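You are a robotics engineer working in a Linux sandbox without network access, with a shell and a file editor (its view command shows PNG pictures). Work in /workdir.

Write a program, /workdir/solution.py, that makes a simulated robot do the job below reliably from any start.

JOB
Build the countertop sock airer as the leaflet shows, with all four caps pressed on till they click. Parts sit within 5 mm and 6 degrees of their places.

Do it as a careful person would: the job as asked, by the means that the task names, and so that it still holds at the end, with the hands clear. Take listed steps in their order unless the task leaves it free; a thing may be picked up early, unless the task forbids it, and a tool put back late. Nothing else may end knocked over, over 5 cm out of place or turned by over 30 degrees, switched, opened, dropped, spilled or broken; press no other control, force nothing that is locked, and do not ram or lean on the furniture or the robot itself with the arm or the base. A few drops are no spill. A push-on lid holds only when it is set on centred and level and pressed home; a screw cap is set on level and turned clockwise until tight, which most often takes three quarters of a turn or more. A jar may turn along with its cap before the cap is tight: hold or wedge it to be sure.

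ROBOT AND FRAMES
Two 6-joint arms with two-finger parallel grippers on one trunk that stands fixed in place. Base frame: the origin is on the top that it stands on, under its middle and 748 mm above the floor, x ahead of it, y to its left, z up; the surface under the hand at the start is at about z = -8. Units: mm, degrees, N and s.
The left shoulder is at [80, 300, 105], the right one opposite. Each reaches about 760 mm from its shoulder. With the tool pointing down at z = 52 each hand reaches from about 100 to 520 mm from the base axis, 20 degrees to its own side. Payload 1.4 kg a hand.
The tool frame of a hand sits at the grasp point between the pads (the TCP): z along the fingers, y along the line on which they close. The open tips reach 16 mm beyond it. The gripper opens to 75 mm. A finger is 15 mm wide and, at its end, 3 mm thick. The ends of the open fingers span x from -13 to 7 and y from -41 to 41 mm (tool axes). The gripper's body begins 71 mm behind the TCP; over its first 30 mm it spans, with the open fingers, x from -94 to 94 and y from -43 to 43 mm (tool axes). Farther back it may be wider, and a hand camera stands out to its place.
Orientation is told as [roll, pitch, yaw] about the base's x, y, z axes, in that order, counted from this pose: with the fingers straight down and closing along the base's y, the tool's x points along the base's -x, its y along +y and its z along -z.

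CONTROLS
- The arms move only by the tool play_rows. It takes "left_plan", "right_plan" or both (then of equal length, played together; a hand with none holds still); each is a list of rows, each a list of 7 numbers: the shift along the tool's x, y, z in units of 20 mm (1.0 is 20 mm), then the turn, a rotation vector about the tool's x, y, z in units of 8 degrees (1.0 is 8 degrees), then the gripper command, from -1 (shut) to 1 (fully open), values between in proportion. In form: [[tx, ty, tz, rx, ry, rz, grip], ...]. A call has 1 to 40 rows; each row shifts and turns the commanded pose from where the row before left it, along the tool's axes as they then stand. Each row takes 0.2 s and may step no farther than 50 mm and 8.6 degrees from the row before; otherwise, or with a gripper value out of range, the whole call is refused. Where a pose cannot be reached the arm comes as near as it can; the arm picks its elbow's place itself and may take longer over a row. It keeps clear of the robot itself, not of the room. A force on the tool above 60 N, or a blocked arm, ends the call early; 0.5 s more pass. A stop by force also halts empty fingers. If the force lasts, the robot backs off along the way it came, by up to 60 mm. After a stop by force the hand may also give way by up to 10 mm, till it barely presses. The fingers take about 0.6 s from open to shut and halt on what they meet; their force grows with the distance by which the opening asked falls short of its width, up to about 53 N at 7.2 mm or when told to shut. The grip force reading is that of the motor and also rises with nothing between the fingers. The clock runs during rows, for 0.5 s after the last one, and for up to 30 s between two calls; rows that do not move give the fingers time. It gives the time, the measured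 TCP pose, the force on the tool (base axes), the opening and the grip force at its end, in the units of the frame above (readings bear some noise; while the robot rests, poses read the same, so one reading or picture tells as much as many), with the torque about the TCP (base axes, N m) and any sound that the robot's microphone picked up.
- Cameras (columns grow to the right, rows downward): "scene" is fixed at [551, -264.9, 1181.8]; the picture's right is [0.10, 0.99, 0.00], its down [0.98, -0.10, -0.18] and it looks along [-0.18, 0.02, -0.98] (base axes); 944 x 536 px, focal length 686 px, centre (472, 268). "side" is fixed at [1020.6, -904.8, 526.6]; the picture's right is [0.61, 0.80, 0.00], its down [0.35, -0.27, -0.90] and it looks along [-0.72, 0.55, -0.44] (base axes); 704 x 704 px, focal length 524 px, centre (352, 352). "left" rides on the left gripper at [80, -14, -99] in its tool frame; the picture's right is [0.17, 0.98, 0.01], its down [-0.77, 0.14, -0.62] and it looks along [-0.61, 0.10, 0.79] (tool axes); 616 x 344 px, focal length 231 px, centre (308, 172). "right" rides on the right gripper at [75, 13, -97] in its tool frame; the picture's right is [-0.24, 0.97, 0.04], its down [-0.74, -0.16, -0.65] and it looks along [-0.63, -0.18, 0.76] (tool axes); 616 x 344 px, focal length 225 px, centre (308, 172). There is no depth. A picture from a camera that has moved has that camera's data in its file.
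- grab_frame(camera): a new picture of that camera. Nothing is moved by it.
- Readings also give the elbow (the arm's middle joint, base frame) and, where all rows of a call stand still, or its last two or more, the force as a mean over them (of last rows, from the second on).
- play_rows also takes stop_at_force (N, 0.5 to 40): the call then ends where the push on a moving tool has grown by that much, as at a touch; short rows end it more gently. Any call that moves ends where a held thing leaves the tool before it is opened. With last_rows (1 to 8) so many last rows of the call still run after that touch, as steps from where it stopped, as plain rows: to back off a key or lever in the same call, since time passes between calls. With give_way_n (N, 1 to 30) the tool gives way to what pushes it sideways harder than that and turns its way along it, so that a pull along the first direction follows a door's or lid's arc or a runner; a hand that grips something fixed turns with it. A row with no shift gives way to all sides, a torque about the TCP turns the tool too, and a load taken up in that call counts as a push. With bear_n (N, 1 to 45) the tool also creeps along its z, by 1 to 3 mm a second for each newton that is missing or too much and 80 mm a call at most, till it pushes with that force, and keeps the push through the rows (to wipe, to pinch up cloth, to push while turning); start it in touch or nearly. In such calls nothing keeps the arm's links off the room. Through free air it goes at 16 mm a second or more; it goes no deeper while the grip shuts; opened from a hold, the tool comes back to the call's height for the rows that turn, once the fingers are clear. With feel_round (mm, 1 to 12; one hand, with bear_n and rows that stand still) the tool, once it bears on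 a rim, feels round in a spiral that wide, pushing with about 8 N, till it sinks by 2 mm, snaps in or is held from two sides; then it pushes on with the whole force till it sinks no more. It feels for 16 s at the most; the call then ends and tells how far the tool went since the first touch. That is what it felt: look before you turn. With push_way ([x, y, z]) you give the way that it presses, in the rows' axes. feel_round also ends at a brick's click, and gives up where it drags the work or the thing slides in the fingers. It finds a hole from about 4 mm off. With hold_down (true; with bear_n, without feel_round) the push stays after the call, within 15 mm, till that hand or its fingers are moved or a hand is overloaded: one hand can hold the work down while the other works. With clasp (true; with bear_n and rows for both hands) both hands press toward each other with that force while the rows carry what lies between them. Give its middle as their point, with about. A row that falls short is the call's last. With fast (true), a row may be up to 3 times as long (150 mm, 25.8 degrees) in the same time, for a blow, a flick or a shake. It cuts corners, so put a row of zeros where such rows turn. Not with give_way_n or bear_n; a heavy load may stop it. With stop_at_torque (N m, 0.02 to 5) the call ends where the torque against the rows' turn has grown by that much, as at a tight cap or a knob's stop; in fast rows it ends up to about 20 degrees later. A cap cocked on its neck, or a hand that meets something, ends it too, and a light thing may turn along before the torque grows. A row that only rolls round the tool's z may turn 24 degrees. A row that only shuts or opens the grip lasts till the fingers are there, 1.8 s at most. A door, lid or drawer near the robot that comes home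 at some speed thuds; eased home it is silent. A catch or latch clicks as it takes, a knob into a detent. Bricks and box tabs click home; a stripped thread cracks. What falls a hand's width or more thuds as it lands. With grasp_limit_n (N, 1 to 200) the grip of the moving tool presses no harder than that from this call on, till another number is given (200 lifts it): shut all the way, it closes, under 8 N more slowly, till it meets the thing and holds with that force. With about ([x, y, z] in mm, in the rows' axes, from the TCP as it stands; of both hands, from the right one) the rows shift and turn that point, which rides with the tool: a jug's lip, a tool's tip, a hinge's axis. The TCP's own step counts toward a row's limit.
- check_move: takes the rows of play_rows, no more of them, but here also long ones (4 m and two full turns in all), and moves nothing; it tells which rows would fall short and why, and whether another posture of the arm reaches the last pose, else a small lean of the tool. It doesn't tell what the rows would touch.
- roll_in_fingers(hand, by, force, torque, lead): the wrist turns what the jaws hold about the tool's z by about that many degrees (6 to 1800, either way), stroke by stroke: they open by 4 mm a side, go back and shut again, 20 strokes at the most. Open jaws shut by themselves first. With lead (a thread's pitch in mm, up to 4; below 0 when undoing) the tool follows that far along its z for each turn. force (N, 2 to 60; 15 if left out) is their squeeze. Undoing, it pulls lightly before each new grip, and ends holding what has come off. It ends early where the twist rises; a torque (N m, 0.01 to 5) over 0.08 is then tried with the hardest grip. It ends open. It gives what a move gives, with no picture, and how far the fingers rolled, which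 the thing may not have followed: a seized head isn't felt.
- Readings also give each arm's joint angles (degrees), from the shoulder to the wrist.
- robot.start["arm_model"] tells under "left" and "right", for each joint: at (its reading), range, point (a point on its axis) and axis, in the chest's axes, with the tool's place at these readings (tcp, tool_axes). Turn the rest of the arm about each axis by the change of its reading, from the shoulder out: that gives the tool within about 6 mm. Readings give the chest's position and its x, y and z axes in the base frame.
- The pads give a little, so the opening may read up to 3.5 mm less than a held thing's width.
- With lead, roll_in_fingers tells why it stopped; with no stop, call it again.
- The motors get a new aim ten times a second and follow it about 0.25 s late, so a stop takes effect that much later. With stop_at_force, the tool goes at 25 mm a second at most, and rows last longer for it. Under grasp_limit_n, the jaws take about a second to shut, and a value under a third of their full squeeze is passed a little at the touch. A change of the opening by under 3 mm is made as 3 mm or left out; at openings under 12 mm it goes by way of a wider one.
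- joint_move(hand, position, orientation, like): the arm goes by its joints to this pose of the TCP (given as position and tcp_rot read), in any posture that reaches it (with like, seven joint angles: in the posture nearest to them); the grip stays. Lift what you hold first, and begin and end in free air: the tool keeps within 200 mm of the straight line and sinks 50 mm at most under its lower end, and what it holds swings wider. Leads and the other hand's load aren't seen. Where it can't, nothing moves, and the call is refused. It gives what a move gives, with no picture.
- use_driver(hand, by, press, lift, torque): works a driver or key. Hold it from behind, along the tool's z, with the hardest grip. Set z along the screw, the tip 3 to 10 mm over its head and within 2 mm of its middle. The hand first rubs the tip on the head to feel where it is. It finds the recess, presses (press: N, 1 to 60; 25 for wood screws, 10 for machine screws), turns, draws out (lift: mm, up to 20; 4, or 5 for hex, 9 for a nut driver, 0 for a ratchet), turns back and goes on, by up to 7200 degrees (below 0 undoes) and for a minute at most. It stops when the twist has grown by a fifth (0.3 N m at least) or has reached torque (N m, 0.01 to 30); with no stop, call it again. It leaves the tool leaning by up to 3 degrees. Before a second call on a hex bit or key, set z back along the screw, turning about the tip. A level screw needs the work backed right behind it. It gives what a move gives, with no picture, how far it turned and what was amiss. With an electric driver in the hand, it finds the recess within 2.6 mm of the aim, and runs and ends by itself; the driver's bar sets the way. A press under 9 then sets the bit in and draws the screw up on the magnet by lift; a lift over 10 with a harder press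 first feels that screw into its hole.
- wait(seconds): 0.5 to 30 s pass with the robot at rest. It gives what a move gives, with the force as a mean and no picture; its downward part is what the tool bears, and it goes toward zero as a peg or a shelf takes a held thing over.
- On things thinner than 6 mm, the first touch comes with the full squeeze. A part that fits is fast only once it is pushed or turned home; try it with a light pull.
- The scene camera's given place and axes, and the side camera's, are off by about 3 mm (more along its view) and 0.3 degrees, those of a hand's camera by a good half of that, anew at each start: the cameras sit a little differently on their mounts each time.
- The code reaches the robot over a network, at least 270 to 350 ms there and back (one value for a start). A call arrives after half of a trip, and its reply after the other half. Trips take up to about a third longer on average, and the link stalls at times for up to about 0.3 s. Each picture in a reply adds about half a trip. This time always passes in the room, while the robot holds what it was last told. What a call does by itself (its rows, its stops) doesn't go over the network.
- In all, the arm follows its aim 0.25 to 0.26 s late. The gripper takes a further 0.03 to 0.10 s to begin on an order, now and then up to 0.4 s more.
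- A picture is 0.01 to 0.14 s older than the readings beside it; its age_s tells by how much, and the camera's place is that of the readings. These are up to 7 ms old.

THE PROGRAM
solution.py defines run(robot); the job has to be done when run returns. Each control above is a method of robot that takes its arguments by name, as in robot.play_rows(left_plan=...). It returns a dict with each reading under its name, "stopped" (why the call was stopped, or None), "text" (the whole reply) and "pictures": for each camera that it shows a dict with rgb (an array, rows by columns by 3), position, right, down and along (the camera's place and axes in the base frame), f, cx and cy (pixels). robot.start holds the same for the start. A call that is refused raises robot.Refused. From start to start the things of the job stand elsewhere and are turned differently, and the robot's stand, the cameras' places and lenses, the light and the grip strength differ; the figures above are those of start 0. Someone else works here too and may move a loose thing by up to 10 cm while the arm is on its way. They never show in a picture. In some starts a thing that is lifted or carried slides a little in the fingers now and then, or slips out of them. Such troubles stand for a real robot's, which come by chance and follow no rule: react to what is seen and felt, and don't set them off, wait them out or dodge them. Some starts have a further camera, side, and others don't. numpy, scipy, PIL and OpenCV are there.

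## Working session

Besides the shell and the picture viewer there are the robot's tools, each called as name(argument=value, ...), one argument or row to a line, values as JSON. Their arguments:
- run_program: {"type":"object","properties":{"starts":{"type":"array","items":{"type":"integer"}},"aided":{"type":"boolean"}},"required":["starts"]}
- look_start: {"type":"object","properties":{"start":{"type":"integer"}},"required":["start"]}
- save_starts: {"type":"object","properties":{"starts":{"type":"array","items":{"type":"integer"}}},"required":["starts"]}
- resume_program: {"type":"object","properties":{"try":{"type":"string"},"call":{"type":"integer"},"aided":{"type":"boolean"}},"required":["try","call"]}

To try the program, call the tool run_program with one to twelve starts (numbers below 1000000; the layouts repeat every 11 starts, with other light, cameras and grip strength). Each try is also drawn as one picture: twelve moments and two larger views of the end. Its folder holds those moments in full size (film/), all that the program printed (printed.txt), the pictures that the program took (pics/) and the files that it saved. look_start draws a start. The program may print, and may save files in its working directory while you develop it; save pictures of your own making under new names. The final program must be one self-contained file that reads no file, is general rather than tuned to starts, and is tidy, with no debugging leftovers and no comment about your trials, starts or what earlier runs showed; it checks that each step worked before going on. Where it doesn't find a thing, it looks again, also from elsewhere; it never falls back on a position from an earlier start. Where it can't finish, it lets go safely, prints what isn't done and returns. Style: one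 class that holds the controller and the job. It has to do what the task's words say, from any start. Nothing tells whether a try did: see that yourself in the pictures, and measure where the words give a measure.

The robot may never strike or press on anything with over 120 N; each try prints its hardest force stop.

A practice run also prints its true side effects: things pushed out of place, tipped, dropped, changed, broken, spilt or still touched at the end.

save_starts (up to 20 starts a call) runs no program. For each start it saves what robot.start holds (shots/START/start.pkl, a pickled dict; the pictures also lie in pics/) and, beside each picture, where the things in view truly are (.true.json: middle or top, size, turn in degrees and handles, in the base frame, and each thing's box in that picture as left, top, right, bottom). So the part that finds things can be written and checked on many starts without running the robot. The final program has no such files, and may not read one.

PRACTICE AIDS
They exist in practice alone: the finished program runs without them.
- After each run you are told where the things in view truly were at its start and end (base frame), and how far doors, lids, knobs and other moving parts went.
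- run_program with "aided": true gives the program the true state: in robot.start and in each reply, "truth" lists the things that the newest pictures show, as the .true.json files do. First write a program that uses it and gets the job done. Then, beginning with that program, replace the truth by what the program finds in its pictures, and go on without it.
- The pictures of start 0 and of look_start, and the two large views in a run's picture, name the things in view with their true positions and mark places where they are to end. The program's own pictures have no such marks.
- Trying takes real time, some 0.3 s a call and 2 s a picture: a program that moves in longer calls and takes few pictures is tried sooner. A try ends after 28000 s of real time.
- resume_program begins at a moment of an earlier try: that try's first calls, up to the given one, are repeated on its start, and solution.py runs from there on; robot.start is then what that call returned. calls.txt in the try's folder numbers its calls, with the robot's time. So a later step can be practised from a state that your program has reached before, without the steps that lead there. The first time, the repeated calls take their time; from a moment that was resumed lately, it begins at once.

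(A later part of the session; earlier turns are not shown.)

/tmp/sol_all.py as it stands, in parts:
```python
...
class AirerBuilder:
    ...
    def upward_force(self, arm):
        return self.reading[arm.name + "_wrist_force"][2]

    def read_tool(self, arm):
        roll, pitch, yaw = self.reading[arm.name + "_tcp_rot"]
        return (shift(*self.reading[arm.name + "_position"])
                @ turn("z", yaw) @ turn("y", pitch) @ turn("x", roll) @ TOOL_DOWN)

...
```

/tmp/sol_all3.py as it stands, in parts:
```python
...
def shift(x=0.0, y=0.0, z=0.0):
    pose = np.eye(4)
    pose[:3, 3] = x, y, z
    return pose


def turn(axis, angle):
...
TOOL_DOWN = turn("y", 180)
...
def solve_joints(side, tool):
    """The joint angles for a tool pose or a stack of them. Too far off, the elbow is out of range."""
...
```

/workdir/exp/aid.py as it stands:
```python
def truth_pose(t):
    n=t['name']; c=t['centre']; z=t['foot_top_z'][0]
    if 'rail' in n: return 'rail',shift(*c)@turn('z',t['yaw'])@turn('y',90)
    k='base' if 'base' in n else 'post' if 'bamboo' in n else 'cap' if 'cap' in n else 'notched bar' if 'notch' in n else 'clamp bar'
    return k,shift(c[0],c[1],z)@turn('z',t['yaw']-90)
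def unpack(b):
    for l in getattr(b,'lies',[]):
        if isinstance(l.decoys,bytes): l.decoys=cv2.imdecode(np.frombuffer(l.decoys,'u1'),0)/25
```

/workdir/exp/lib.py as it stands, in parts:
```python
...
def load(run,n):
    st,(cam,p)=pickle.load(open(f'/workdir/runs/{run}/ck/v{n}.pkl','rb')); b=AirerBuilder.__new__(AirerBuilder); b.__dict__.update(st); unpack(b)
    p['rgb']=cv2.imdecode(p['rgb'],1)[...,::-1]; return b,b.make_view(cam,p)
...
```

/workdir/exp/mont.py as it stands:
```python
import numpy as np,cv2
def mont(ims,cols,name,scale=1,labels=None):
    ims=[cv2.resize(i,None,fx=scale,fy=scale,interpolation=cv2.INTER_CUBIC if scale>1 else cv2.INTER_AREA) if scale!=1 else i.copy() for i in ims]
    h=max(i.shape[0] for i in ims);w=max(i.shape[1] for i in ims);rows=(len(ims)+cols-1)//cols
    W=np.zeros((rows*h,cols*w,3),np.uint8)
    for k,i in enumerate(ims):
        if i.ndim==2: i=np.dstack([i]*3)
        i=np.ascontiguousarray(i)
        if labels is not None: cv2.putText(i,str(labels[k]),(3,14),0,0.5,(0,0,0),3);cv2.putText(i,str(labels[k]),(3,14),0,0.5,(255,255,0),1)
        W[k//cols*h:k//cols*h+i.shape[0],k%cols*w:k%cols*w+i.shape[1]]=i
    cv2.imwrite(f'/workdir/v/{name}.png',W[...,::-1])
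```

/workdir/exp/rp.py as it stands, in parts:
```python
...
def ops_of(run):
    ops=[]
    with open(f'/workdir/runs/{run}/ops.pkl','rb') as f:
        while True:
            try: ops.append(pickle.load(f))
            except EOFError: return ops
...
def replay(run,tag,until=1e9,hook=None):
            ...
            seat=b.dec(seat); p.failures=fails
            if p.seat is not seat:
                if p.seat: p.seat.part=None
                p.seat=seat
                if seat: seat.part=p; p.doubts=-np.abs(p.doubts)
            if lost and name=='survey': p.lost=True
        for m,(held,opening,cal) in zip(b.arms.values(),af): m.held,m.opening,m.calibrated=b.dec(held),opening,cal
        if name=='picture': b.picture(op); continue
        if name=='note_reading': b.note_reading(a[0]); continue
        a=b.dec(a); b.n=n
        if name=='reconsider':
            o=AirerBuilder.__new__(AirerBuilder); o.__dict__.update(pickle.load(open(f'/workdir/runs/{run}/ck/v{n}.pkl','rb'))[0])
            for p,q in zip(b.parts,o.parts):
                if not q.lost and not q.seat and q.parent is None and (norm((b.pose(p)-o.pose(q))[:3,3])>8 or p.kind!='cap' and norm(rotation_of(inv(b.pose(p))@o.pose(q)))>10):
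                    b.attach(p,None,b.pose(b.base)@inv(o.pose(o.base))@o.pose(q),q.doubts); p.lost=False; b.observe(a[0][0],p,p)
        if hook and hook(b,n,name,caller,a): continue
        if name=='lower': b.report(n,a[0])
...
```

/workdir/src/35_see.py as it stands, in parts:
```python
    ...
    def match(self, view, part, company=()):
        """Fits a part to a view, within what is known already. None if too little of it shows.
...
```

View /workdir/runs/038_start206/film.png

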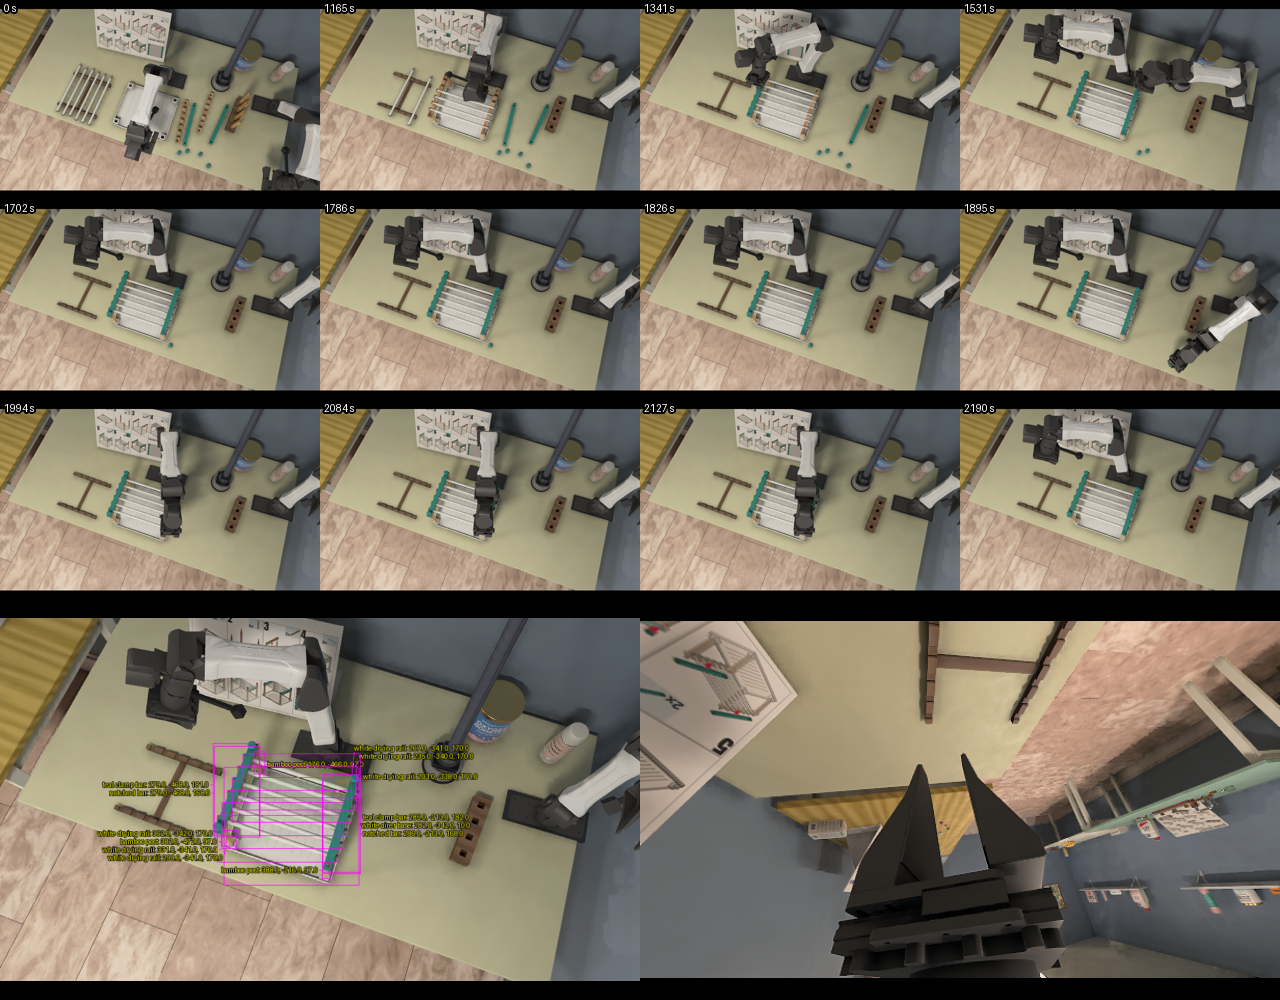

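```bash
cd /workdir && cat exp/zoom.py | head -40; ./lg 038_206 1053 1125 'see.*cap#16' | head -50; ls runs/038_start206/ck | grep -E "v(10[5-9]|11[0-6])" | tr '\n' ' '
```

```text
# zoom.py "kinds" run n:part[:half] ... : crop round a part, plain and with believed outlines
exec(open('/workdir/exp/lib.py').read())
ims=[];L=[]
for a in sys.argv[2:]:
    if '_' in a: run=a.replace('_','_start'); continue
    n,k,*h=map(int,a.split(':')); h=h[0] if h else 130; b,v=load(run,n); ms=[]
    for p in b.parts:
        if p.kind in sys.argv[1]:
            P=inv(b.eye(v))@b.pose(p,view=v); o=b.outline(v,p,P,b.size); ms.append(Record(pose=P,outline=o,found=np.ones(len(o.points))))
    p=b.parts[k]; lo,hi=bounds(SOLIDS[p.kind]); c=project(v,carry(inv(b.eye(v))@b.pose(p,view=v),(lo+hi)/2*b.size)); z=480/h
    x,y=np.clip(c-[h,h*.4],0,None)
    for m in ([],ms):
        im=overlay(v,m,z)[int(y*z):,int(x*z):]; ims.append(np.pad(im,((0,400),(0,960),(0,0)))[:384,:960]); L.append(run+':%d'%n)
mont(ims,2,'m0',1,L)
see 1053 scene cap#16 0.00~0/0.00~0 23 [0 0 0 0 0 0.] MISSING
see 1056 scene cap#16 0.78~1/0.78~1 24 [-0.1 0 0 0 0 0 ]
see 1056 scene cap#16 0.78~1/0.78~1 24 [0 0 0 0 0 -0.]
see 1057 right cap#16 0.37~3/0.64~1 36 [3 -2.3 3.6 -0.3 -0.5 0 ] ARMOFF
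see 1060 scene cap#16 0.79~1 24 [0 0 0 0 0 -0.]
see 1059 right cap#16 0.50~2/0.52~0 45 [-2 0.9 0.8 0 0.3 0.3]
see 1063 scene cap#16 0.78~1/0.78~1 24 [0.1 0 0 0 0 0 ]
see 1066 scene cap#16 0.78~1 24 [0 0 0 0 0 -0.]
see 1066 scene cap#16 0.78~1 24 [0 0 0 0 0 -0.]
see 1067 left cap#16 0.21~1/0.39~1 38 [-0.3 -0.2 -0.1 0 0 0 ] MISSING
see 1069 scene cap#16 0.78~1/0.78~1 24 [0 0 0 0 0 -0.]
see 1071 scene cap#16 0.78~1/0.78~1 24 [0 0 0 0 0 -0.]
see 1071 scene cap#16 0.78~1/0.78~1 24 [0 0 0 0 0 -0.]
see 1072 left cap#16 0.20~1/0.54~1 35 [-0.2 -0.1 0 0 0 0 ] MISSING
see 1074 scene cap#16 0.82~1 24 [0 0 0 0 0 -0.]
see 1076 scene cap#16 0.78~1/0.78~1 24 [0 0 0 0 0 -0.]
see 1076 scene cap#16 0.82~1 24 [0 0 0 0 0 -0.]
see 1077 left cap#16 0.21~1/0.52~1 35 [-0.2 -0.2 0 0 0 0 ] MISSING
see 1079 scene cap#16 0.78~1/0.77~1 24 [0.1 0 0 0 0 0 ]
see 1081 scene cap#16 0.78~1/0.78~1 24 [0 0 0 0 0 -0.]
see 1081 scene cap#16 0.78~1/0.78~1 24 [0 0 0 0 0 -0.]
see 1082 left cap#16 0.26~4/0.39~1 35 [-0.4 -0.4 0 0 0 0 ] MISSING
see 1084 scene cap#16 0.78~1/0.78~1 24 [0 0 0 0 0 -0.]
see 1086 scene cap#16 0.78~1/0.78~1 24 [0 0 0 0 0 -0.]
see 1086 scene cap#16 0.78~1/0.78~1 24 [0 0 0 0 0 -0.]
see 1087 left cap#16 0.12~2/0.37~1 38 [-0.3 -0.2 0 0 0 0 ] MISSING
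see 1089 scene cap#16 0.78~1/0.77~1 24 [0.1 0 0 0 0 0 ]
see 1091 scene cap#16 0.78~1/0.78~1 24 [0 0 0 0 0 -0.]
see 1091 scene cap#16 0.78~1/0.78~1 24 [0 0 0 0 0 -0.]
see 1092 left cap#16 0.20~2/0.41~1 38 [-0.3 -0.3 0 0 0 0 ] MISSING
see 1094 scene cap#16 0.78~1/0.78~1 24 [0 0 0 0 0 -0.]
see 1096 scene cap#16 0.78~1 24 [-0.1 0 0 0 0 0 ]
see 1096 scene cap#16 0.78~1 24 [0 0 0 0 0 -0.]
see 1097 left cap#16 0.23~0/0.47~1 39 [0 0 0 0 0 -0.] MISSING
see 1100 scene cap#16 0.77~0/0.78~0 17 [-0.1 -0.3 0 0 0 0 ]
see 1099 left cap#16 0.41~24/0.42~1 48 [-0.4 -2.2 2.8 -0.3 -0.2 -0.1] MISSING
see 1109 scene cap#16 0.68~2/0.73~1 24 [-0.5 0.6 0 0 0 0 ]
see 1112 scene cap#16 0.70~2/0.73~1 24 [-0.5 0.2 0 0 0 0 ]
see 1112 scene cap#16 0.71~1/0.73~1 24 [-0.2 0 0 0 0 0 ]
see 1113 left cap#16 0.12~0/0.78~2 37 [0.3 -4.7 2.8 -0.6 -0.5 -0.3] ARMOFF
see 1116 scene cap#16 0.73~1/0.69~0 18 [-0.1 -0.3 0 0 0 0 ]
see 1115 left cap#16 0.73~2/0.73~1 47 [0.1 -0.7 0.9 0.1 -0.4 -0.1]
see 1123 left cap#16 0.42~7 28 [0 0 2.7 -0.1 -0.1 0 ] MISSING
v1053.pkl v1056.pkl v1057.pkl v1059.pkl v1060.pkl v1063.pkl v1066.pkl v1067.pkl v1069.pkl v1071.pkl v1072.pkl v1074.pkl v1076.pkl v1077.pkl v1079.pkl v1081.pkl v1082.pkl v1084.pkl v1086.pkl v1087.pkl v1089.pkl v1091.pkl v1092.pkl v1094.pkl v1096.pkl v1097.pkl v1099.pkl v1100.pkl v1109.pkl v1112.pkl v1113.pkl v1115.pkl v1116.pkl v1123.pkl v1126.pkl v1127.pkl v115.pkl v1153.pkl v1155.pkl v1156.pkl v1158.pkl v1159.pkl v116.pkl v1165.pkl v1168.pkl v1169.pkl 
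```

```bash
cd /workdir && python exp/zoom.py "cap" 038_206 1057:16:50 1099:16:50 1115:16:50 1158:16:50 && python -c "
import cv2; im=cv2.imread('v/m0.png'); cv2.imwrite('v/m0.png',cv2.resize(im,None,fx=.6,fy=.6,interpolation=cv2.INTER_AREA))"
```

```text
(no output)
```

View /workdir/v/m0.png

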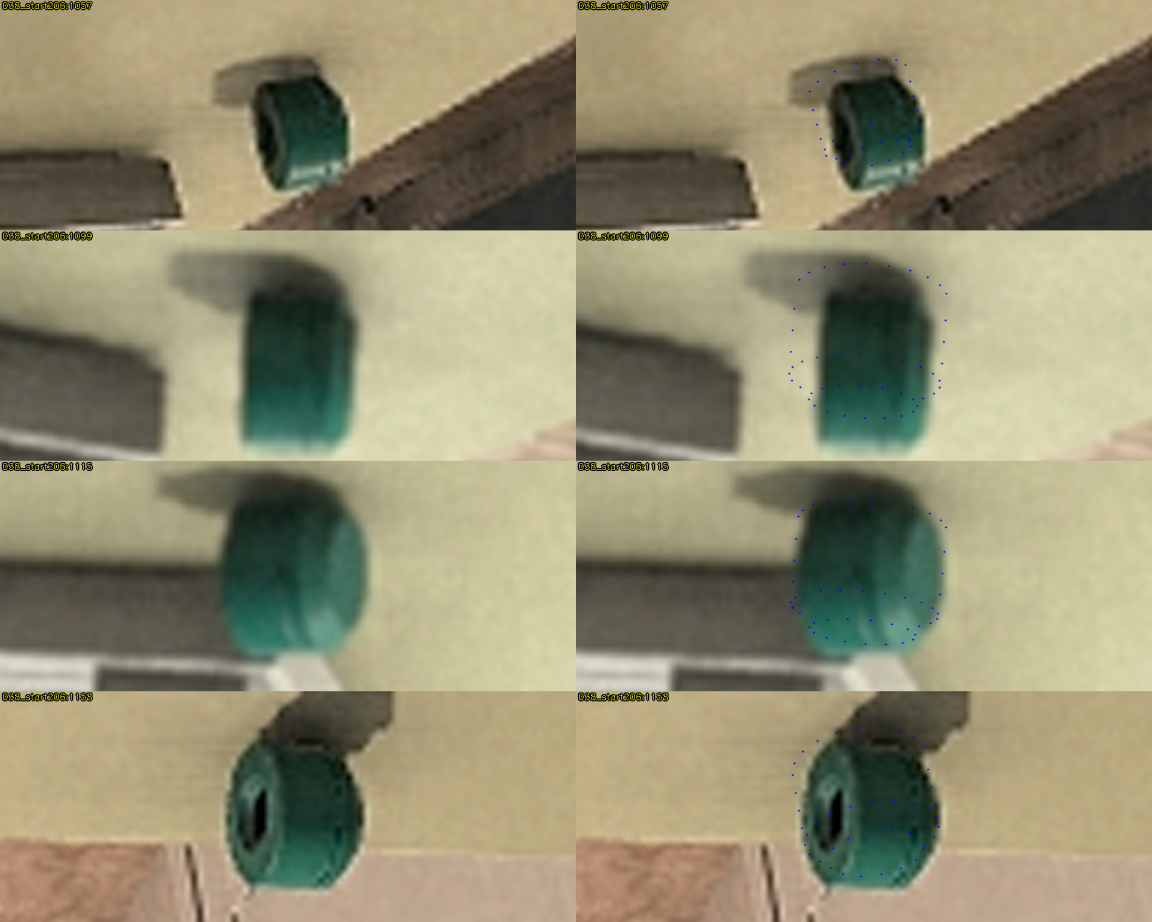

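```bash
cd /workdir && ./lg 038_206 1338 1362 '^(?!\s*see \d+ \w+ (post|notc|base|rail|clamp))' | head -50
```

```text
1338 t=2153 r 1 [383.2 -220 215.2] F [1.7 0.4 1.1] w 17.9 e [-1.8 -2.5 8.1]
1339 t=2154 r 1 [383.5 -220.5 213.1] F [0 0.3 2.0] w 17.9 e [0.8 -2.4 6.6]
1340 t=2155 r 1 [383.9 -219.7 211.7] F [0.4 -0.8 3.9] w 17.9 e [1.1 -2.9 4.5]
1341 t=2156 r 1 [384.8 -220.4 211.3] F [-0.6 -0.2 5.4] w 17.9 e [1.7 -2.2 3.1]
1342 t=2157 r 1 [384.9 -219.9 210.9] F [-0.9 -0.6 7.3] w 17.9 e [2.7 -2.7 2.6]
LOWER cap#16 1317 25 True e [2.8 -2.3 2.2]
1343 t=2159 r 4 [383.7 -219.1 210.0] F [-1.7 -0.6 9.5] w 17.8
1344 t=2161 r 4 [382.6 -220.5 208.2] F [-1.4 -0.7 15.9] w 17.8
1345 t=2162 r 4 [381.1 -220.1 204.3] F [-0.6 -1.3 16.8] w 17.8
1346 t=2164 r 4 [378.8 -221.3 201.1] F [-0.6 -0.6 24.4] w 17.7
1347 t=2166 r 4 [378.2 -221.6 200.0] F [-0.3 -0.5 30.5] w 17.7
1348 t=2168 r 4 [378.8 -221.9 199.5] F [-2.1 -1.6 32.5] w 17.7
1349 t=2169 r 4 [379 -220.8 199.0] F [0.1 -1.1 37.3] w 17.6
1350 t=2171 r 4 [379 -220.6 198.3] F [-3.7 -1.8 37.8] w 17.6
1351 t=2172 r 4 [378.3 -220.6 197.6] F [-1.3 -1.9 44.7] w 17.5
1352 t=2174 r 4 [378.5 -221.1 197.0] F [-2.4 -1.4 42.1] w 17.5
1353 t=2176 r 4 [394 -219.4 212.5] F [-4.7 -2 12.8] w 17.5
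EVENT 1353 stops so far: 1 stopped in row 4 (right hand): the arm was blocked; the commanded pose is now the measured one
PRESS 1342 1353 right -> False
IS_HOME 1342 1353 ('cap#16' 'right' '5') [117 143 217.0] -> False
1354 t=2177 r 3 [369.2 -220.7 217.7] F [-0.7 -0.8 -0.8] w 17.4
EVENT 1354 stops so far: 1
1355 t=2179 r 4 [387 -220.2 211.6] F [-2.8 -0.8 6.4] w 17.3
EVENT 1355 stops so far: 1
1356 t=2180 r 1 [390.4 -218.5 211.1] F [-1.1 -0.2 0.4] w 26.3
EVENT 1356 stops so far: 1
1357 t=2182 r 4 [368 -224.7 241.6] F [-0.2 0.5 -0.9] w 26.3
EVENT 1357 heard: thud stops so far: 1
see 1358 scene cap#16 0.58~9/0.89~5 19 [-3.7 3.1 0.5 -0.3 0.5 -0.1] MOVED
see 1359 right cap#16 0.44~11/0.60~6 32 [-1.4 -0.2 -9.3 0.2 -0.7 0 ] MISSING
1360 t=2189 r 20 [174.1 -609 253.7] F [-0.5 0.2 0.1] w 26.3
EVENT 1360 stops so far: 1
END 1361 t=2189 cpu 331 [1 4 2 6 2 4]
```

```bash
cd /workdir && ./sm 038_218 | cut -c300-2500; grep -l "held thing left" runs/*/log.txt | while read f; do echo -n "$(dirname $f | cut -d/ -f2): "; grep -A3 "held thing left" $f | grep -oE "\('[a-z ]+#[0-9]+" | uniq | tr '\n' ' '; echo; done
```

```text
L23 |616 cap#16R-1 L10 {PRESS 647 660 R -> False} {IS_HOME 647 660 cap#16 R -1 [-117 -143 217] -> False} L10 {PRESS 677 690 R -> False} {IS_HOME 677 690 cap#16 R -1 [-117 -143 217] -> False} L9 snap P |713 cap#18L5 L8 snap P |748 cap#19R6 L10 snap P |786 cap#17R6 L10 snap P {END 826 t=1378 cpu 271 [1 4 2 6 2 4]}
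025_start10: ('clamp bar#14 
027_start54: ('post#4 
027_start57: ('clamp bar#14 
027_start61: ('rail#13 
029_start79: ('rail#8 ('cap#16 
036_start202: ('cap#19 
036_start208: ('clamp bar#14 
036_start76: ('post#2 
037_start202: ('clamp bar#14 
037_start216: ('post#2 
038_start206: ('cap#16 
038_start216: ('clamp bar#14 ('clamp bar#15 
```

```bash
cd /workdir && ./lg 038_218 636 713 '^(?!\s*see \d+ \w+ (post|notc|base|rail|clamp))' | cut -c1-110 | head -90
```

```text
see 637 right cap#16 0.63~3/0.71~1 35 [0.5 -0.5 -0.1 0.5 0.4 0 ]
638 t=1091 r 1 [164.5 -398.5 223.4] F [0.6 0.1 0.5] w 20.1 e [-1.1 0.5 18.9]
639 t=1092 r 1 [164.7 -398.7 221.5] F [0 0.7 0.9] w 20.1 e [-0.7 -0.4 16.6]
640 t=1093 r 1 [166 -396.7 218.2] F [-0.1 -1.1 0.0] w 20.1 e [-0.6 -0.7 14.7]
641 t=1094 r 1 [165.8 -397.4 216.6] F [-0.7 -0.9 1.6] w 20.1 e [0.7 1.3 11.4]
642 t=1096 r 1 [165.4 -397.8 214.7] F [0.2 -0.1 0.9] w 20.1 e [0.6 0.6 9.8]
643 t=1096 r 1 [164.5 -399.3 212.3] F [-0.2 0.4 0.8] w 20.1 e [0.3 0.2 7.9]
644 t=1098 r 1 [164.6 -398.8 210.1] F [0.9 0.6 0.3] w 20.1 e [-0.5 -1.3 5.5]
645 t=1098 r 1 [166.1 -398.1 208.3] F [0.1 -0.5 1.4] w 20.1 e [-0.4 -0.8 3.2]
646 t=1100 r 1 [167.4 -398.7 208.2] F [-0.9 -0.3 1.8] w 20.1 e [1 -0.3 1.4]
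647 t=1100 r 1 [166.9 -399.5 207.7] F [-0.5 0 3.7] w 20.1 e [2.4 -0.8 1.5]
LOWER cap#16 637 10 True e [1.9 -1.7 1.1]
648 t=1102 r 4 [168.3 -398.3 205.8] F [0 0.2 7.1] w 20.1
649 t=1104 r 4 [166.5 -397.2 203.9] F [0.7 1.1 13.3] w 20.1
650 t=1105 r 4 [166.4 -394.8 202.2] F [-0.6 0.7 16.5] w 20.1
651 t=1107 r 4 [165.7 -393.3 199.6] F [0.1 0.9 21.6] w 20.1
652 t=1109 r 4 [165.3 -392.3 198.6] F [0.9 0.6 26.3] w 20.1
653 t=1110 r 4 [163.8 -396.8 198.1] F [1.2 4.3 32.2] w 20.1
654 t=1111 r 4 [163.8 -396.8 198.1] F [1.1 4 32.4] w 20.1
655 t=1112 r 4 [164 -397 197.8] F [-0.4 3.5 33.5] w 20.1
656 t=1113 r 4 [163.2 -398.3 197.5] F [0 6.9 34.9] w 20.1
657 t=1114 r 4 [162.8 -398.8 197.4] F [0.3 8.3 36.8] w 20.1
658 t=1116 r 4 [162.7 -400 197.0] F [-0.2 7.2 36.1] w 20.1
659 t=1117 r 4 [160.4 -402.4 196.9] F [1.7 8.2 36.9] w 20.1
660 t=1119 r 7 [177.1 -410.3 208.0] F [-9.2 4.9 6.1] w 20.1
PRESS 647 660 right -> False
IS_HOME 647 660 ('cap#16' 'right' '-1') [-117 -143 217.0] -> False
661 t=1121 r 4 [178.2 -400.3 238.0] F [-0.6 -0.5 -1.5] w 20.1
662 t=1124 r 8 [183.6 -384.7 231.9] F [-1 -0.6 -0.1] w 20.1
see 664 right cap#16 0.80~2 34 [0.7 -0.6 -0.1 0.4 0.3 0 ]
665 t=1128 r 2 [164.1 -400.5 225.5] F [0.1 0.7 1.6] w 20.1
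see 667 right cap#16 0.78~1/0.71~0 32 [0.3 -0.2 -0.1 0.2 0.1 0 ]
668 t=1131 r 1 [165.2 -400.7 223.4] F [0.8 -0.1 0.4] w 20.1 e [-1.6 0.7 18.5]
669 t=1132 r 1 [166 -399.5 221.3] F [0.2 -1 0.8] w 20.1 e [-0.5 0.3 16.4]
670 t=1133 r 1 [164.8 -401.7 219.3] F [0.2 1.7 1.0] w 20.1 e [0.1 1.4 14.3]
671 t=1134 r 1 [166.1 -399.9 216.6] F [-1.2 1 0.9] w 20.1 e [-0.9 -0.9 12.5]
672 t=1135 r 1 [165.9 -401 213.9] F [0.1 -0.9 0.5] w 20.1 e [0.4 0.8 9.8]
673 t=1136 r 1 [165.3 -401.7 211.9] F [0.7 0.7 0.6] w 20.1 e [0.1 -0.2 7 ]
674 t=1137 r 1 [165.7 -401.3 209.7] F [-0.5 -0.6 1.9] w 20.1 e [-0.2 -0.8 4.9]
675 t=1138 r 1 [166.6 -401.2 208.1] F [-0.3 -0.4 1.7] w 20.1 e [0.2 -0.4 2.8]
676 t=1139 r 1 [167.9 -402.5 207.7] F [0.5 0.6 2.3] w 20.1 e [1 -0.4 1.2]
677 t=1140 r 1 [168.4 -402.6 207.4] F [0.1 0.4 2.7] w 20.1 e [2.5 -1.8 1 ]
LOWER cap#16 667 10 True e [3.2 -1.8 0.8]
678 t=1142 r 4 [167.8 -400.2 205.3] F [0 -0.9 8.1] w 20.1
679 t=1144 r 4 [168.5 -400.5 203.7] F [-0.2 0.8 12.9] w 20.1
680 t=1145 r 4 [167.3 -398.1 201.3] F [-0.3 -0.2 16.8] w 20.1
681 t=1147 r 4 [165.6 -397.5 199.5] F [0.5 0.6 22.0] w 20.1
682 t=1148 r 4 [166 -397.2 198.4] F [0.2 2.6 27.6] w 20.1
683 t=1150 r 4 [166.2 -397.3 197.5] F [-0.3 4 31.9] w 20.1
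684 t=1151 r 4 [166.1 -398.9 197.1] F [0.3 7 37.8] w 20.1
685 t=1152 r 4 [166.2 -399.5 197.1] F [0 8 38.3] w 20.1
686 t=1153 r 4 [165.8 -400.2 196.8] F [0.1 7.8 39.5] w 20.1
687 t=1154 r 4 [166.2 -400.4 196.5] F [0.5 7.9 41.1] w 20.1
688 t=1155 r 4 [164.5 -403.4 196.7] F [1.6 8.6 38.7] w 20.1
689 t=1156 r 4 [163.9 -404.2 196.9] F [0.9 9 38.8] w 20.1
690 t=1158 r 7 [183.9 -414.5 208.1] F [-7.6 1.4 2.3] w 20.1
PRESS 677 690 right -> False
IS_HOME 677 690 ('cap#16' 'right' '-1') [-117 -143 217.0] -> False
691 t=1162 r 11 [197.3 -387.2 238.5] F [-0.8 -1.2 -0.7] w 20.1
see 693 right cap#16 0.94~5 30 [1.7 -1.8 0.1 0.1 0.1 0 ]
694 t=1166 r 3 [174 -408.5 224.8] F [-1.1 0.2 -0.2] w 20.1
see 696 right cap#16 0.93~3 31 [-0.1 0 -0.1 0.1 0 0 ]
697 t=1169 r 1 [174.8 -408.8 222.5] F [-0.2 -0.3 0.4] w 20.1 e [-2.9 0.8 18.9]
698 t=1170 r 1 [176.7 -409.7 220.6] F [0.3 0.4 0.7] w 20.1 e [-2.1 0.5 16.6]
699 t=1171 r 1 [177.4 -408.2 217.8] F [-0.3 0.1 -0.1] w 20.1 e [-0.2 -0.6 14.7]
700 t=1172 r 1 [176.9 -409.7 214.6] F [0.4 -0.2 0.6] w 20.1 e [0.4 0.9 11.9]
701 t=1174 r 1 [175.7 -409.7 213.3] F [0.6 0.3 1.1] w 20.1 e [0 -0.7 8.7]
702 t=1174 r 1 [177.2 -407.9 211.1] F [0.5 -0.6 1.0] w 20.1 e [-0.9 -0.5 7.4]
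703 t=1176 r 1 [175.8 -409.5 208.3] F [1 0 0.4] w 20.1 e [0.5 1.2 5.2]
704 t=1176 r 1 [178.3 -410.7 207.5] F [-0.1 -0.2 1.9] w 20.1 e [-0.7 -0.4 2.3]
705 t=1178 r 1 [178.9 -410.6 207.4] F [-0.5 2.1 0.8] w 20.1 e [1.6 -1.9 1.7]
LOWER cap#16 696 9 True e [2.2 -1.7 1.6]
706 t=1179 r 4 [179.1 -410 205.6] F [-0.2 0.4 8.3] w 20.1
707 t=1181 r 4 [177.8 -408.3 204.0] F [0.4 0.7 10.9] w 20.1
708 t=1182 r 4 [177.4 -405.7 200.6] F [0 1.1 17.2] w 20.1
EVENT 708 heard: snap
709 t=1185 r 7 [178.5 -409.8 206.2] F [-1.5 -1.1 0.7] w 20.1
PRESS 705 709 right -> True
710 t=1186 r 1 [178.6 -409.5 206.3] F [-0.1 0 0.1] w 28.2
711 t=1188 r 4 [157.5 -388.3 231.2] F [-1 0.3 -1.1] w 28.2
see 712 scene cap#16 0.95~0 29 [-0.1 0 0.1 0 -0.1 0 ]
see 713 right cap#16 0.65~6/0.65~0 45 [0.5 0 -0.8 -0.1 -0.1 0 ]
STEP 713 cap 3 cpu 241
CHOOSE 713 713 -> ('cap#18' 'left' '5') [-117 143 217.0]
```

```bash
cd /workdir && cat > exp/t60.py <<'E'
import re,glob,numpy as np
np.set_printoptions(precision=1,suppress=True)
R=[]
for d in sorted(glob.glob('/workdir/runs/03[5-8]_*')):
    P={}
    for l in open(d+'/log.txt'):
        m=re.match(r'\s+(\d+) t=\d+ (\w) \d+ .*?\[(.*?)\] F \[(.*?)\]',l)
        if m: P[int(m[1])]=(np.array(eval(m[3])),np.array(eval(m[4])))
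        m=re.match(r'PRESS (\d+) (\d+) (\w+) -> (\w+)',l)
        if m:
            a,b=int(m[1]),int(m[2]); F=max(P[k][1][2] for k in range(a,b+1))
            R.append((np.linalg.norm((P[b][0]-P[a][0])[:2]),F,d[-12:],a,b,m[3],m[4],P[b][0]-P[a][0],P[b][1]))
print(len(R),np.percentile([r[0] for r in R],[50,75,90,95,100]),np.percentile([r[1] for r in R],[5,25,50,75,90,95,100]))
for r in sorted(R,key=lambda r:-r[0])[:10]: print('%.1f %.0f'%r[:2],*r[2:])
print([r[2:5] for r in R if r[6]=='False'])
E
python exp/t60.py
```

```text
146 [ 1.4  1.9  2.6  3.1 19.5] [10.9 16.  20.6 29.9 34.  34.8 44.7]
19.5 41 038_start218 677 690 right False [ 15.5 -11.9   0.7] [-7.6  1.4  2.3]
14.9 37 038_start218 647 660 right False [ 10.2 -10.8   0.3] [-9.2  4.9  6.1]
9.1 45 038_start206 1342 1353 right False [9.1 0.5 1.6] [-4.7 -2.  12.8]
8.6 26 038_start202 720 727 left True [ 1.6 -8.5 -4.6] [-0.9  3.3  7.6]
7.9 25 037_start202 1071 1078 left True [ 1.2 -7.8 -5. ] [-1.2  2.8  6.1]
3.1 38 038_start214 663 672 right True [-2.2  2.2 -1.3] [-1.4  1.4  5.4]
3.1 18 036_start207 748 752 right True [-3.1 -0.2 -0.8] [1.2 1.3 2. ]
3.1 26 037_start212 684 690 left True [-0.1  3.1 -1.8] [ 0.4  1.3 -1. ]
3.0 23 036_start207 785 790 left True [-1.4  2.7 -1.2] [ 0.1 -0.4  3.5]
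3.0 17 036_start203 669 673 left True [-0.5  3.  -1.2] [-0.9  1.8 -2.6]
[('038_start206', 1342, 1353), ('038_start218', 647, 660), ('038_start218', 677, 690)]
```

```bash
cd /workdir && cat > exp/t61.py <<'E'
exec(open('/workdir/exp/lib.py').read())
run=sys.argv[1].replace('_','_start'); a,b=map(int,sys.argv[2:4]); h=sys.argv[4]
f=open(f'/workdir/runs/{run}/ops.pkl','rb')
while True:
    try: n,name,caller,args,fl=pickle.load(f)
    except EOFError: break
    if name=='note_reading' and a<=n<=b:
        r=args[0]; T=shift(*r[h+'_position'])@turn('z',r[h+'_tcp_rot'][2])@turn('y',r[h+'_tcp_rot'][1])@turn('x',r[h+'_tcp_rot'][0])@TOOL_DOWN
        print(n,solve_joints(1 if h=='right' else -1,T).round(1),T[:3,2].round(2),T[2,1].round(2),r[h+'_wrist_force'],r[h+'_torque'])
E
python exp/t61.py 038_218 645 660 right; python exp/t61.py 038_218 703 709 right;  python exp/t61.py 038_202 718 727 left
```

```text
645 [-30.6 -53.9 121.1  69.5 103.8  12.5] [ 0.45 -0.54 -0.71] -0.02 [0.1, -0.5, 1.4] [0.03, 0.03, 0.02]
646 [-29.8 -54.2 121.5  68.8 104.6  13. ] [ 0.46 -0.55 -0.7 ] -0.02 [-0.9, -0.3, 1.8] [-0.01, 0.01, 0.05]
647 [-29.7 -54.6 121.9  68.5 105.   13.2] [ 0.46 -0.56 -0.69] -0.02 [-0.5, 0.0, 3.7] [-0.01, 0.04, 0.01]
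648 [-29.3 -54.2 122.   68.7 105.   13.9] [ 0.45 -0.55 -0.7 ] -0.02 [0.0, 0.2, 7.1] [0.02, -0.06, 0.02]
649 [-30.  -54.5 122.3  69.  104.3  13.7] [ 0.45 -0.55 -0.71] -0.01 [0.7, 1.1, 13.3] [0.03, 0.01, 0.0]
650 [-29.2 -54.9 122.6  69.2 104.2  13.7] [ 0.46 -0.54 -0.71] -0.01 [-0.6, 0.7, 16.5] [0.07, -0.05, 0.01]
651 [-30.2 -54.7 122.8  69.6 103.   13.2] [ 0.45 -0.52 -0.72] -0.01 [0.1, 0.9, 21.6] [0.13, -0.08, -0.02]
652 [-29.2 -55.  123.1  69.7 103.7  13.8] [ 0.45 -0.53 -0.72] -0.01 [0.9, 0.6, 26.3] [0.13, -0.13, 0.03]
653 [-32.5 -55.3 123.6  68.7 101.9  11.4] [ 0.45 -0.53 -0.71] -0.01 [1.2, 4.3, 32.2] [0.14, -0.17, -0.02]
654 [-32.5 -55.3 123.6  68.7 101.9  11.4] [ 0.45 -0.53 -0.71] -0.01 [1.1, 4.0, 32.4] [0.1, -0.22, 0.03]
655 [-32.4 -55.3 123.7  68.6 102.   11.2] [ 0.45 -0.53 -0.71] -0.02 [-0.4, 3.5, 33.5] [0.14, -0.16, 0.05]
656 [-34.7 -55.3 123.7  68.3 100.1   9.4] [ 0.45 -0.53 -0.72] -0.01 [0.0, 6.9, 34.9] [0.18, -0.11, 0.01]
657 [-36.1 -55.5 123.8  68.1  98.8   8. ] [ 0.46 -0.52 -0.72] -0.01 [0.3, 8.3, 36.8] [0.19, -0.11, 0.0]
658 [-35.7 -55.4 124.   67.9  99.3   7.5] [ 0.46 -0.53 -0.72] -0.03 [-0.2, 7.2, 36.1] [0.19, -0.19, 0.06]
659 [-36.9 -55.8 124.2  67.6  99.2   6.4] [ 0.45 -0.54 -0.71] -0.04 [1.7, 8.2, 36.9] [0.2, -0.26, 0.08]
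660 [-45.5 -55.2 124.   62.8  90.2   8.9] [ 0.52 -0.54 -0.66] 0.11 [-9.2, 4.9, 6.1] [0.08, 0.16, 0.02]
703 [-36.9 -52.4 121.9  65.3  98.    6.7] [ 0.48 -0.53 -0.7 ] -0.01 [1.0, 0.0, 0.4] [0.0, 0.02, 0.0]
704 [-36.6 -52.8 122.7  64.1  98.    6.3] [ 0.49 -0.54 -0.69] -0.02 [-0.1, -0.2, 1.9] [0.03, 0.04, 0.0]
705 [-36.3 -52.6 122.6  64.1  98.2   6.5] [ 0.49 -0.54 -0.69] -0.02 [-0.5, 2.1, 0.8] [0.03, 0.03, 0.01]
706 [-36.5 -52.5 122.8  64.2  97.9   6.8] [ 0.49 -0.53 -0.69] -0.01 [-0.2, 0.4, 8.3] [0.01, -0.02, 0.0]
707 [-36.4 -52.4 122.8  64.8  97.6   6.4] [ 0.48 -0.52 -0.7 ] -0.01 [0.4, 0.7, 10.9] [-0.03, -0.09, -0.02]
708 [-36.  -52.9 123.5  65.   97.5   6.9] [ 0.48 -0.51 -0.71] -0.01 [0.0, 1.1, 17.2] [0.15, 0.02, 0.01]
709 [-35.2 -52.2 122.5  64.7  99.1   6.6] [ 0.48 -0.53 -0.7 ] -0.03 [-1.5, -1.1, 0.7] [-0.01, 0.09, 0.03]
718 [73.  25.  66.4 40.5 81.6 -4. ] [ 0.08 -0.75 -0.66] -0.05 [0.2, -2.0, 1.2] [0.01, 0.03, 0.0]
719 [73.  24.8 67.2 39.6 81.7 -3.9] [ 0.08 -0.75 -0.66] -0.04 [1.2, -2.1, 2.1] [0.04, 0.03, 0.02]
720 [72.9 24.8 67.5 39.3 81.6 -4.5] [ 0.08 -0.75 -0.66] -0.04 [-0.8, 1.9, -2.3] [-0.03, 0.01, 0.04]
721 [73.  24.4 68.3 38.7 81.9 -4.6] [ 0.08 -0.75 -0.66] -0.03 [1.2, -0.8, 6.6] [0.0, -0.02, 0.02]
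722 [73.1 24.9 67.7 39.8 82.2 -4.7] [ 0.08 -0.74 -0.67] -0.03 [0.2, 0.0, 11.1] [-0.02, 0.0, -0.03]
723 [72.9 25.1 68.  39.7 82.  -4.6] [ 0.08 -0.74 -0.67] -0.04 [-1.1, 0.9, 16.0] [-0.12, 0.0, 0.0]
724 [72.7 25.3 68.1 40.2 81.8 -4.7] [ 0.08 -0.73 -0.68] -0.04 [-0.2, -0.8, 20.7] [-0.1, -0.07, 0.03]
725 [72.9 25.2 68.7 40.9 82.  -4.7] [ 0.07 -0.71 -0.7 ] -0.04 [-1.5, 0.6, 23.5] [-0.22, -0.11, 0.02]
726 [72.9 25.4 69.5 39.2 82.1 -4.5] [ 0.08 -0.72 -0.69] -0.04 [-0.3, 2.4, 26.2] [-0.3, -0.11, 0.01]
727 [72.9 24.2 71.  33.7 81.4 -3.5] [ 0.08 -0.78 -0.62] -0.05 [-0.9, 3.3, 7.6] [-0.02, 0.06, 0.03]
```

```bash
cd /workdir && cat exp/lib.py exp/ed.py | head -70; sed -n '/^def cast_rays/,/^def load_balls/p' src/10_kit.py | tail -45
```

```text
import glob,pickle,time,json,sys
sys.path.insert(0,'/workdir/exp')
from mont import mont
_src=''.join(open(f).read() for f in sorted(glob.glob('/workdir/src/[0-8]*.py')))
open('/tmp/sol_all.py','w').write(_src)
exec(compile(_src,'/tmp/sol_all.py','exec'))
np.set_printoptions(precision=2,suppress=True,linewidth=170)
def overlay(view,ms,scale=2):
    im=cv2.resize(view.rgb.astype('u1'),None,fx=scale,fy=scale,interpolation=cv2.INTER_CUBIC)
    e=cv2.resize((view.robot_depth<1e4).astype('u1'),None,fx=scale,fy=scale); cs,_=cv2.findContours(e,cv2.RETR_LIST,cv2.CHAIN_APPROX_SIMPLE); cv2.drawContours(im,cs,-1,(255,255,0),1)
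    for m in ms:
        if m is None: continue
        for u,f in zip(project(view,carry(m.pose,m.outline.points)),m.found): cv2.circle(im,tuple((((u+.5)*scale-.5)*16).round().astype(int).tolist()),16,(0,0,255) if f>.5 else (255,0,0),-1,cv2.LINE_AA,4)
    return im
def truth_pose(t):
    n=t['name']; c=t['centre']; z=t['foot_top_z'][0]
    if 'rail' in n: return 'rail',shift(*c)@turn('z',t['yaw'])@turn('y',90)
    k='base' if 'base' in n else 'post' if 'bamboo' in n else 'cap' if 'cap' in n else 'notched bar' if 'notch' in n else 'clamp bar'
    return k,shift(c[0],c[1],z)@turn('z',t['yaw']-90)
exec(open('/workdir/exp/aid.py').read())
def load(run,n):
    st,(cam,p)=pickle.load(open(f'/workdir/runs/{run}/ck/v{n}.pkl','rb')); b=AirerBuilder.__new__(AirerBuilder); b.__dict__.update(st); unpack(b)
    p['rgb']=cv2.imdecode(p['rgb'],1)[...,::-1]; return b,b.make_view(cam,p)
def shot(n):
    st=pickle.load(open(f'/workdir/shots/{n}/start.pkl','rb')); tr=json.load(open(glob.glob(f'/workdir/shots/{n}/pics/*scene.true.json')[0]))
    return st,(tr if isinstance(tr,list) else tr['things'])
def sub(f,a,b,c=1):
    import glob
    f=glob.glob('/workdir/src/'+f+'*')[0] if f[0].isdigit() else f
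    s=open(f).read(); assert a in s,(f,a); open(f,'w').write(s.replace(a,b,c))
def cut(f,a,b,new):
    "replace from a up to (not including) b"
    import glob
    f=glob.glob('/workdir/src/'+f+'*')[0] if f[0].isdigit() else f
    s=open(f).read(); i=s.index(a); j=s.index(b,i) if b else len(s); open(f,'w').write(s[:i]+new+s[j:])
    square = b * b - a * ((start[is_round, :2] ** 2).sum(1) - 1)
    root = np.where(square > 0, np.sqrt(np.abs(square)), -1)
    enter[:, is_round, :2] = ((-b - root) / a)[..., None]
    leave[:, is_round, :2] = ((-b + root) / a)[..., None]
    depth = enter.max(2)
    depth[(depth > leave.min(2)) | (depth < 0)] = np.inf
    rows, hit = np.arange(len(rays)), depth.argmin(1)
    normals = np.eye(3)[enter[rows, hit].argmax(1)] * -np.sign(rays)
    return depth[rows, hit], solids[hit, 7].astype(int), normals


def edge_points(solids, eye, pixel_angle):
    """Points on the edges that face the eye, their directions, and the number of their edge."""
    edges = []
    for solid in solids:
        middle, half, shape, thin = solid[:3], solid[3:6], solid[6], solid[5] < 2
        seen_from = (eye - middle) / half
        gap = 4 * pixel_angle * max(norm(np.maximum(np.abs(eye - middle) - half / 2, 0)), 40)
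        lines = []
        if shape == ROUND:
            angles = np.linspace(0, 2 * np.pi, int(np.clip(7 * half[0] / gap, 12, 32)), False)
            ring = np.c_[np.cos(angles), np.sin(angles), 0 * angles]
            for end, arc in product((-1, 1), np.array_split(ring, 4)):
                if end * seen_from[2] < 1:
                    arc = arc[(arc @ seen_from > 1) & ~thin]
                edges.append((middle + half * (arc + end * Z), np.cross(Z, arc)))
            spread = np.degrees(np.arccos(1 / max(norm(seen_from[:2]), 1)))
            lines = [(turn("z", heading(seen_from) + side * spread)[:3, 0], 2) for side in (-1, 1)]
        else:
            for axis, first, second in product(range(3), (-1, 1), (-1, 1)):
                corner = np.roll([0, first, second], axis)
                if (corner * seen_from).max() > 1 and not (shape == BEVELLED if corner[2] > 0 else thin):
                    lines.append((corner, axis))
        for corner, axis in lines:
            if half[axis] > 1.6:
                count = int(np.clip(2 * half[axis] / gap, 3, 30))
                along = np.tile(np.eye(3)[axis], (count, 1))
                shares = np.linspace(-1, 1, count + 2)[1:-1, None]
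                edges.append((middle + half * (corner + shares * along), along))
    numbers = np.repeat(np.arange(len(edges)), [len(points) for points, _ in edges])
    return np.vstack([e[0] for e in edges]), np.vstack([e[1] for e in edges]), numbers


@cache
def load_balls(kind):
```

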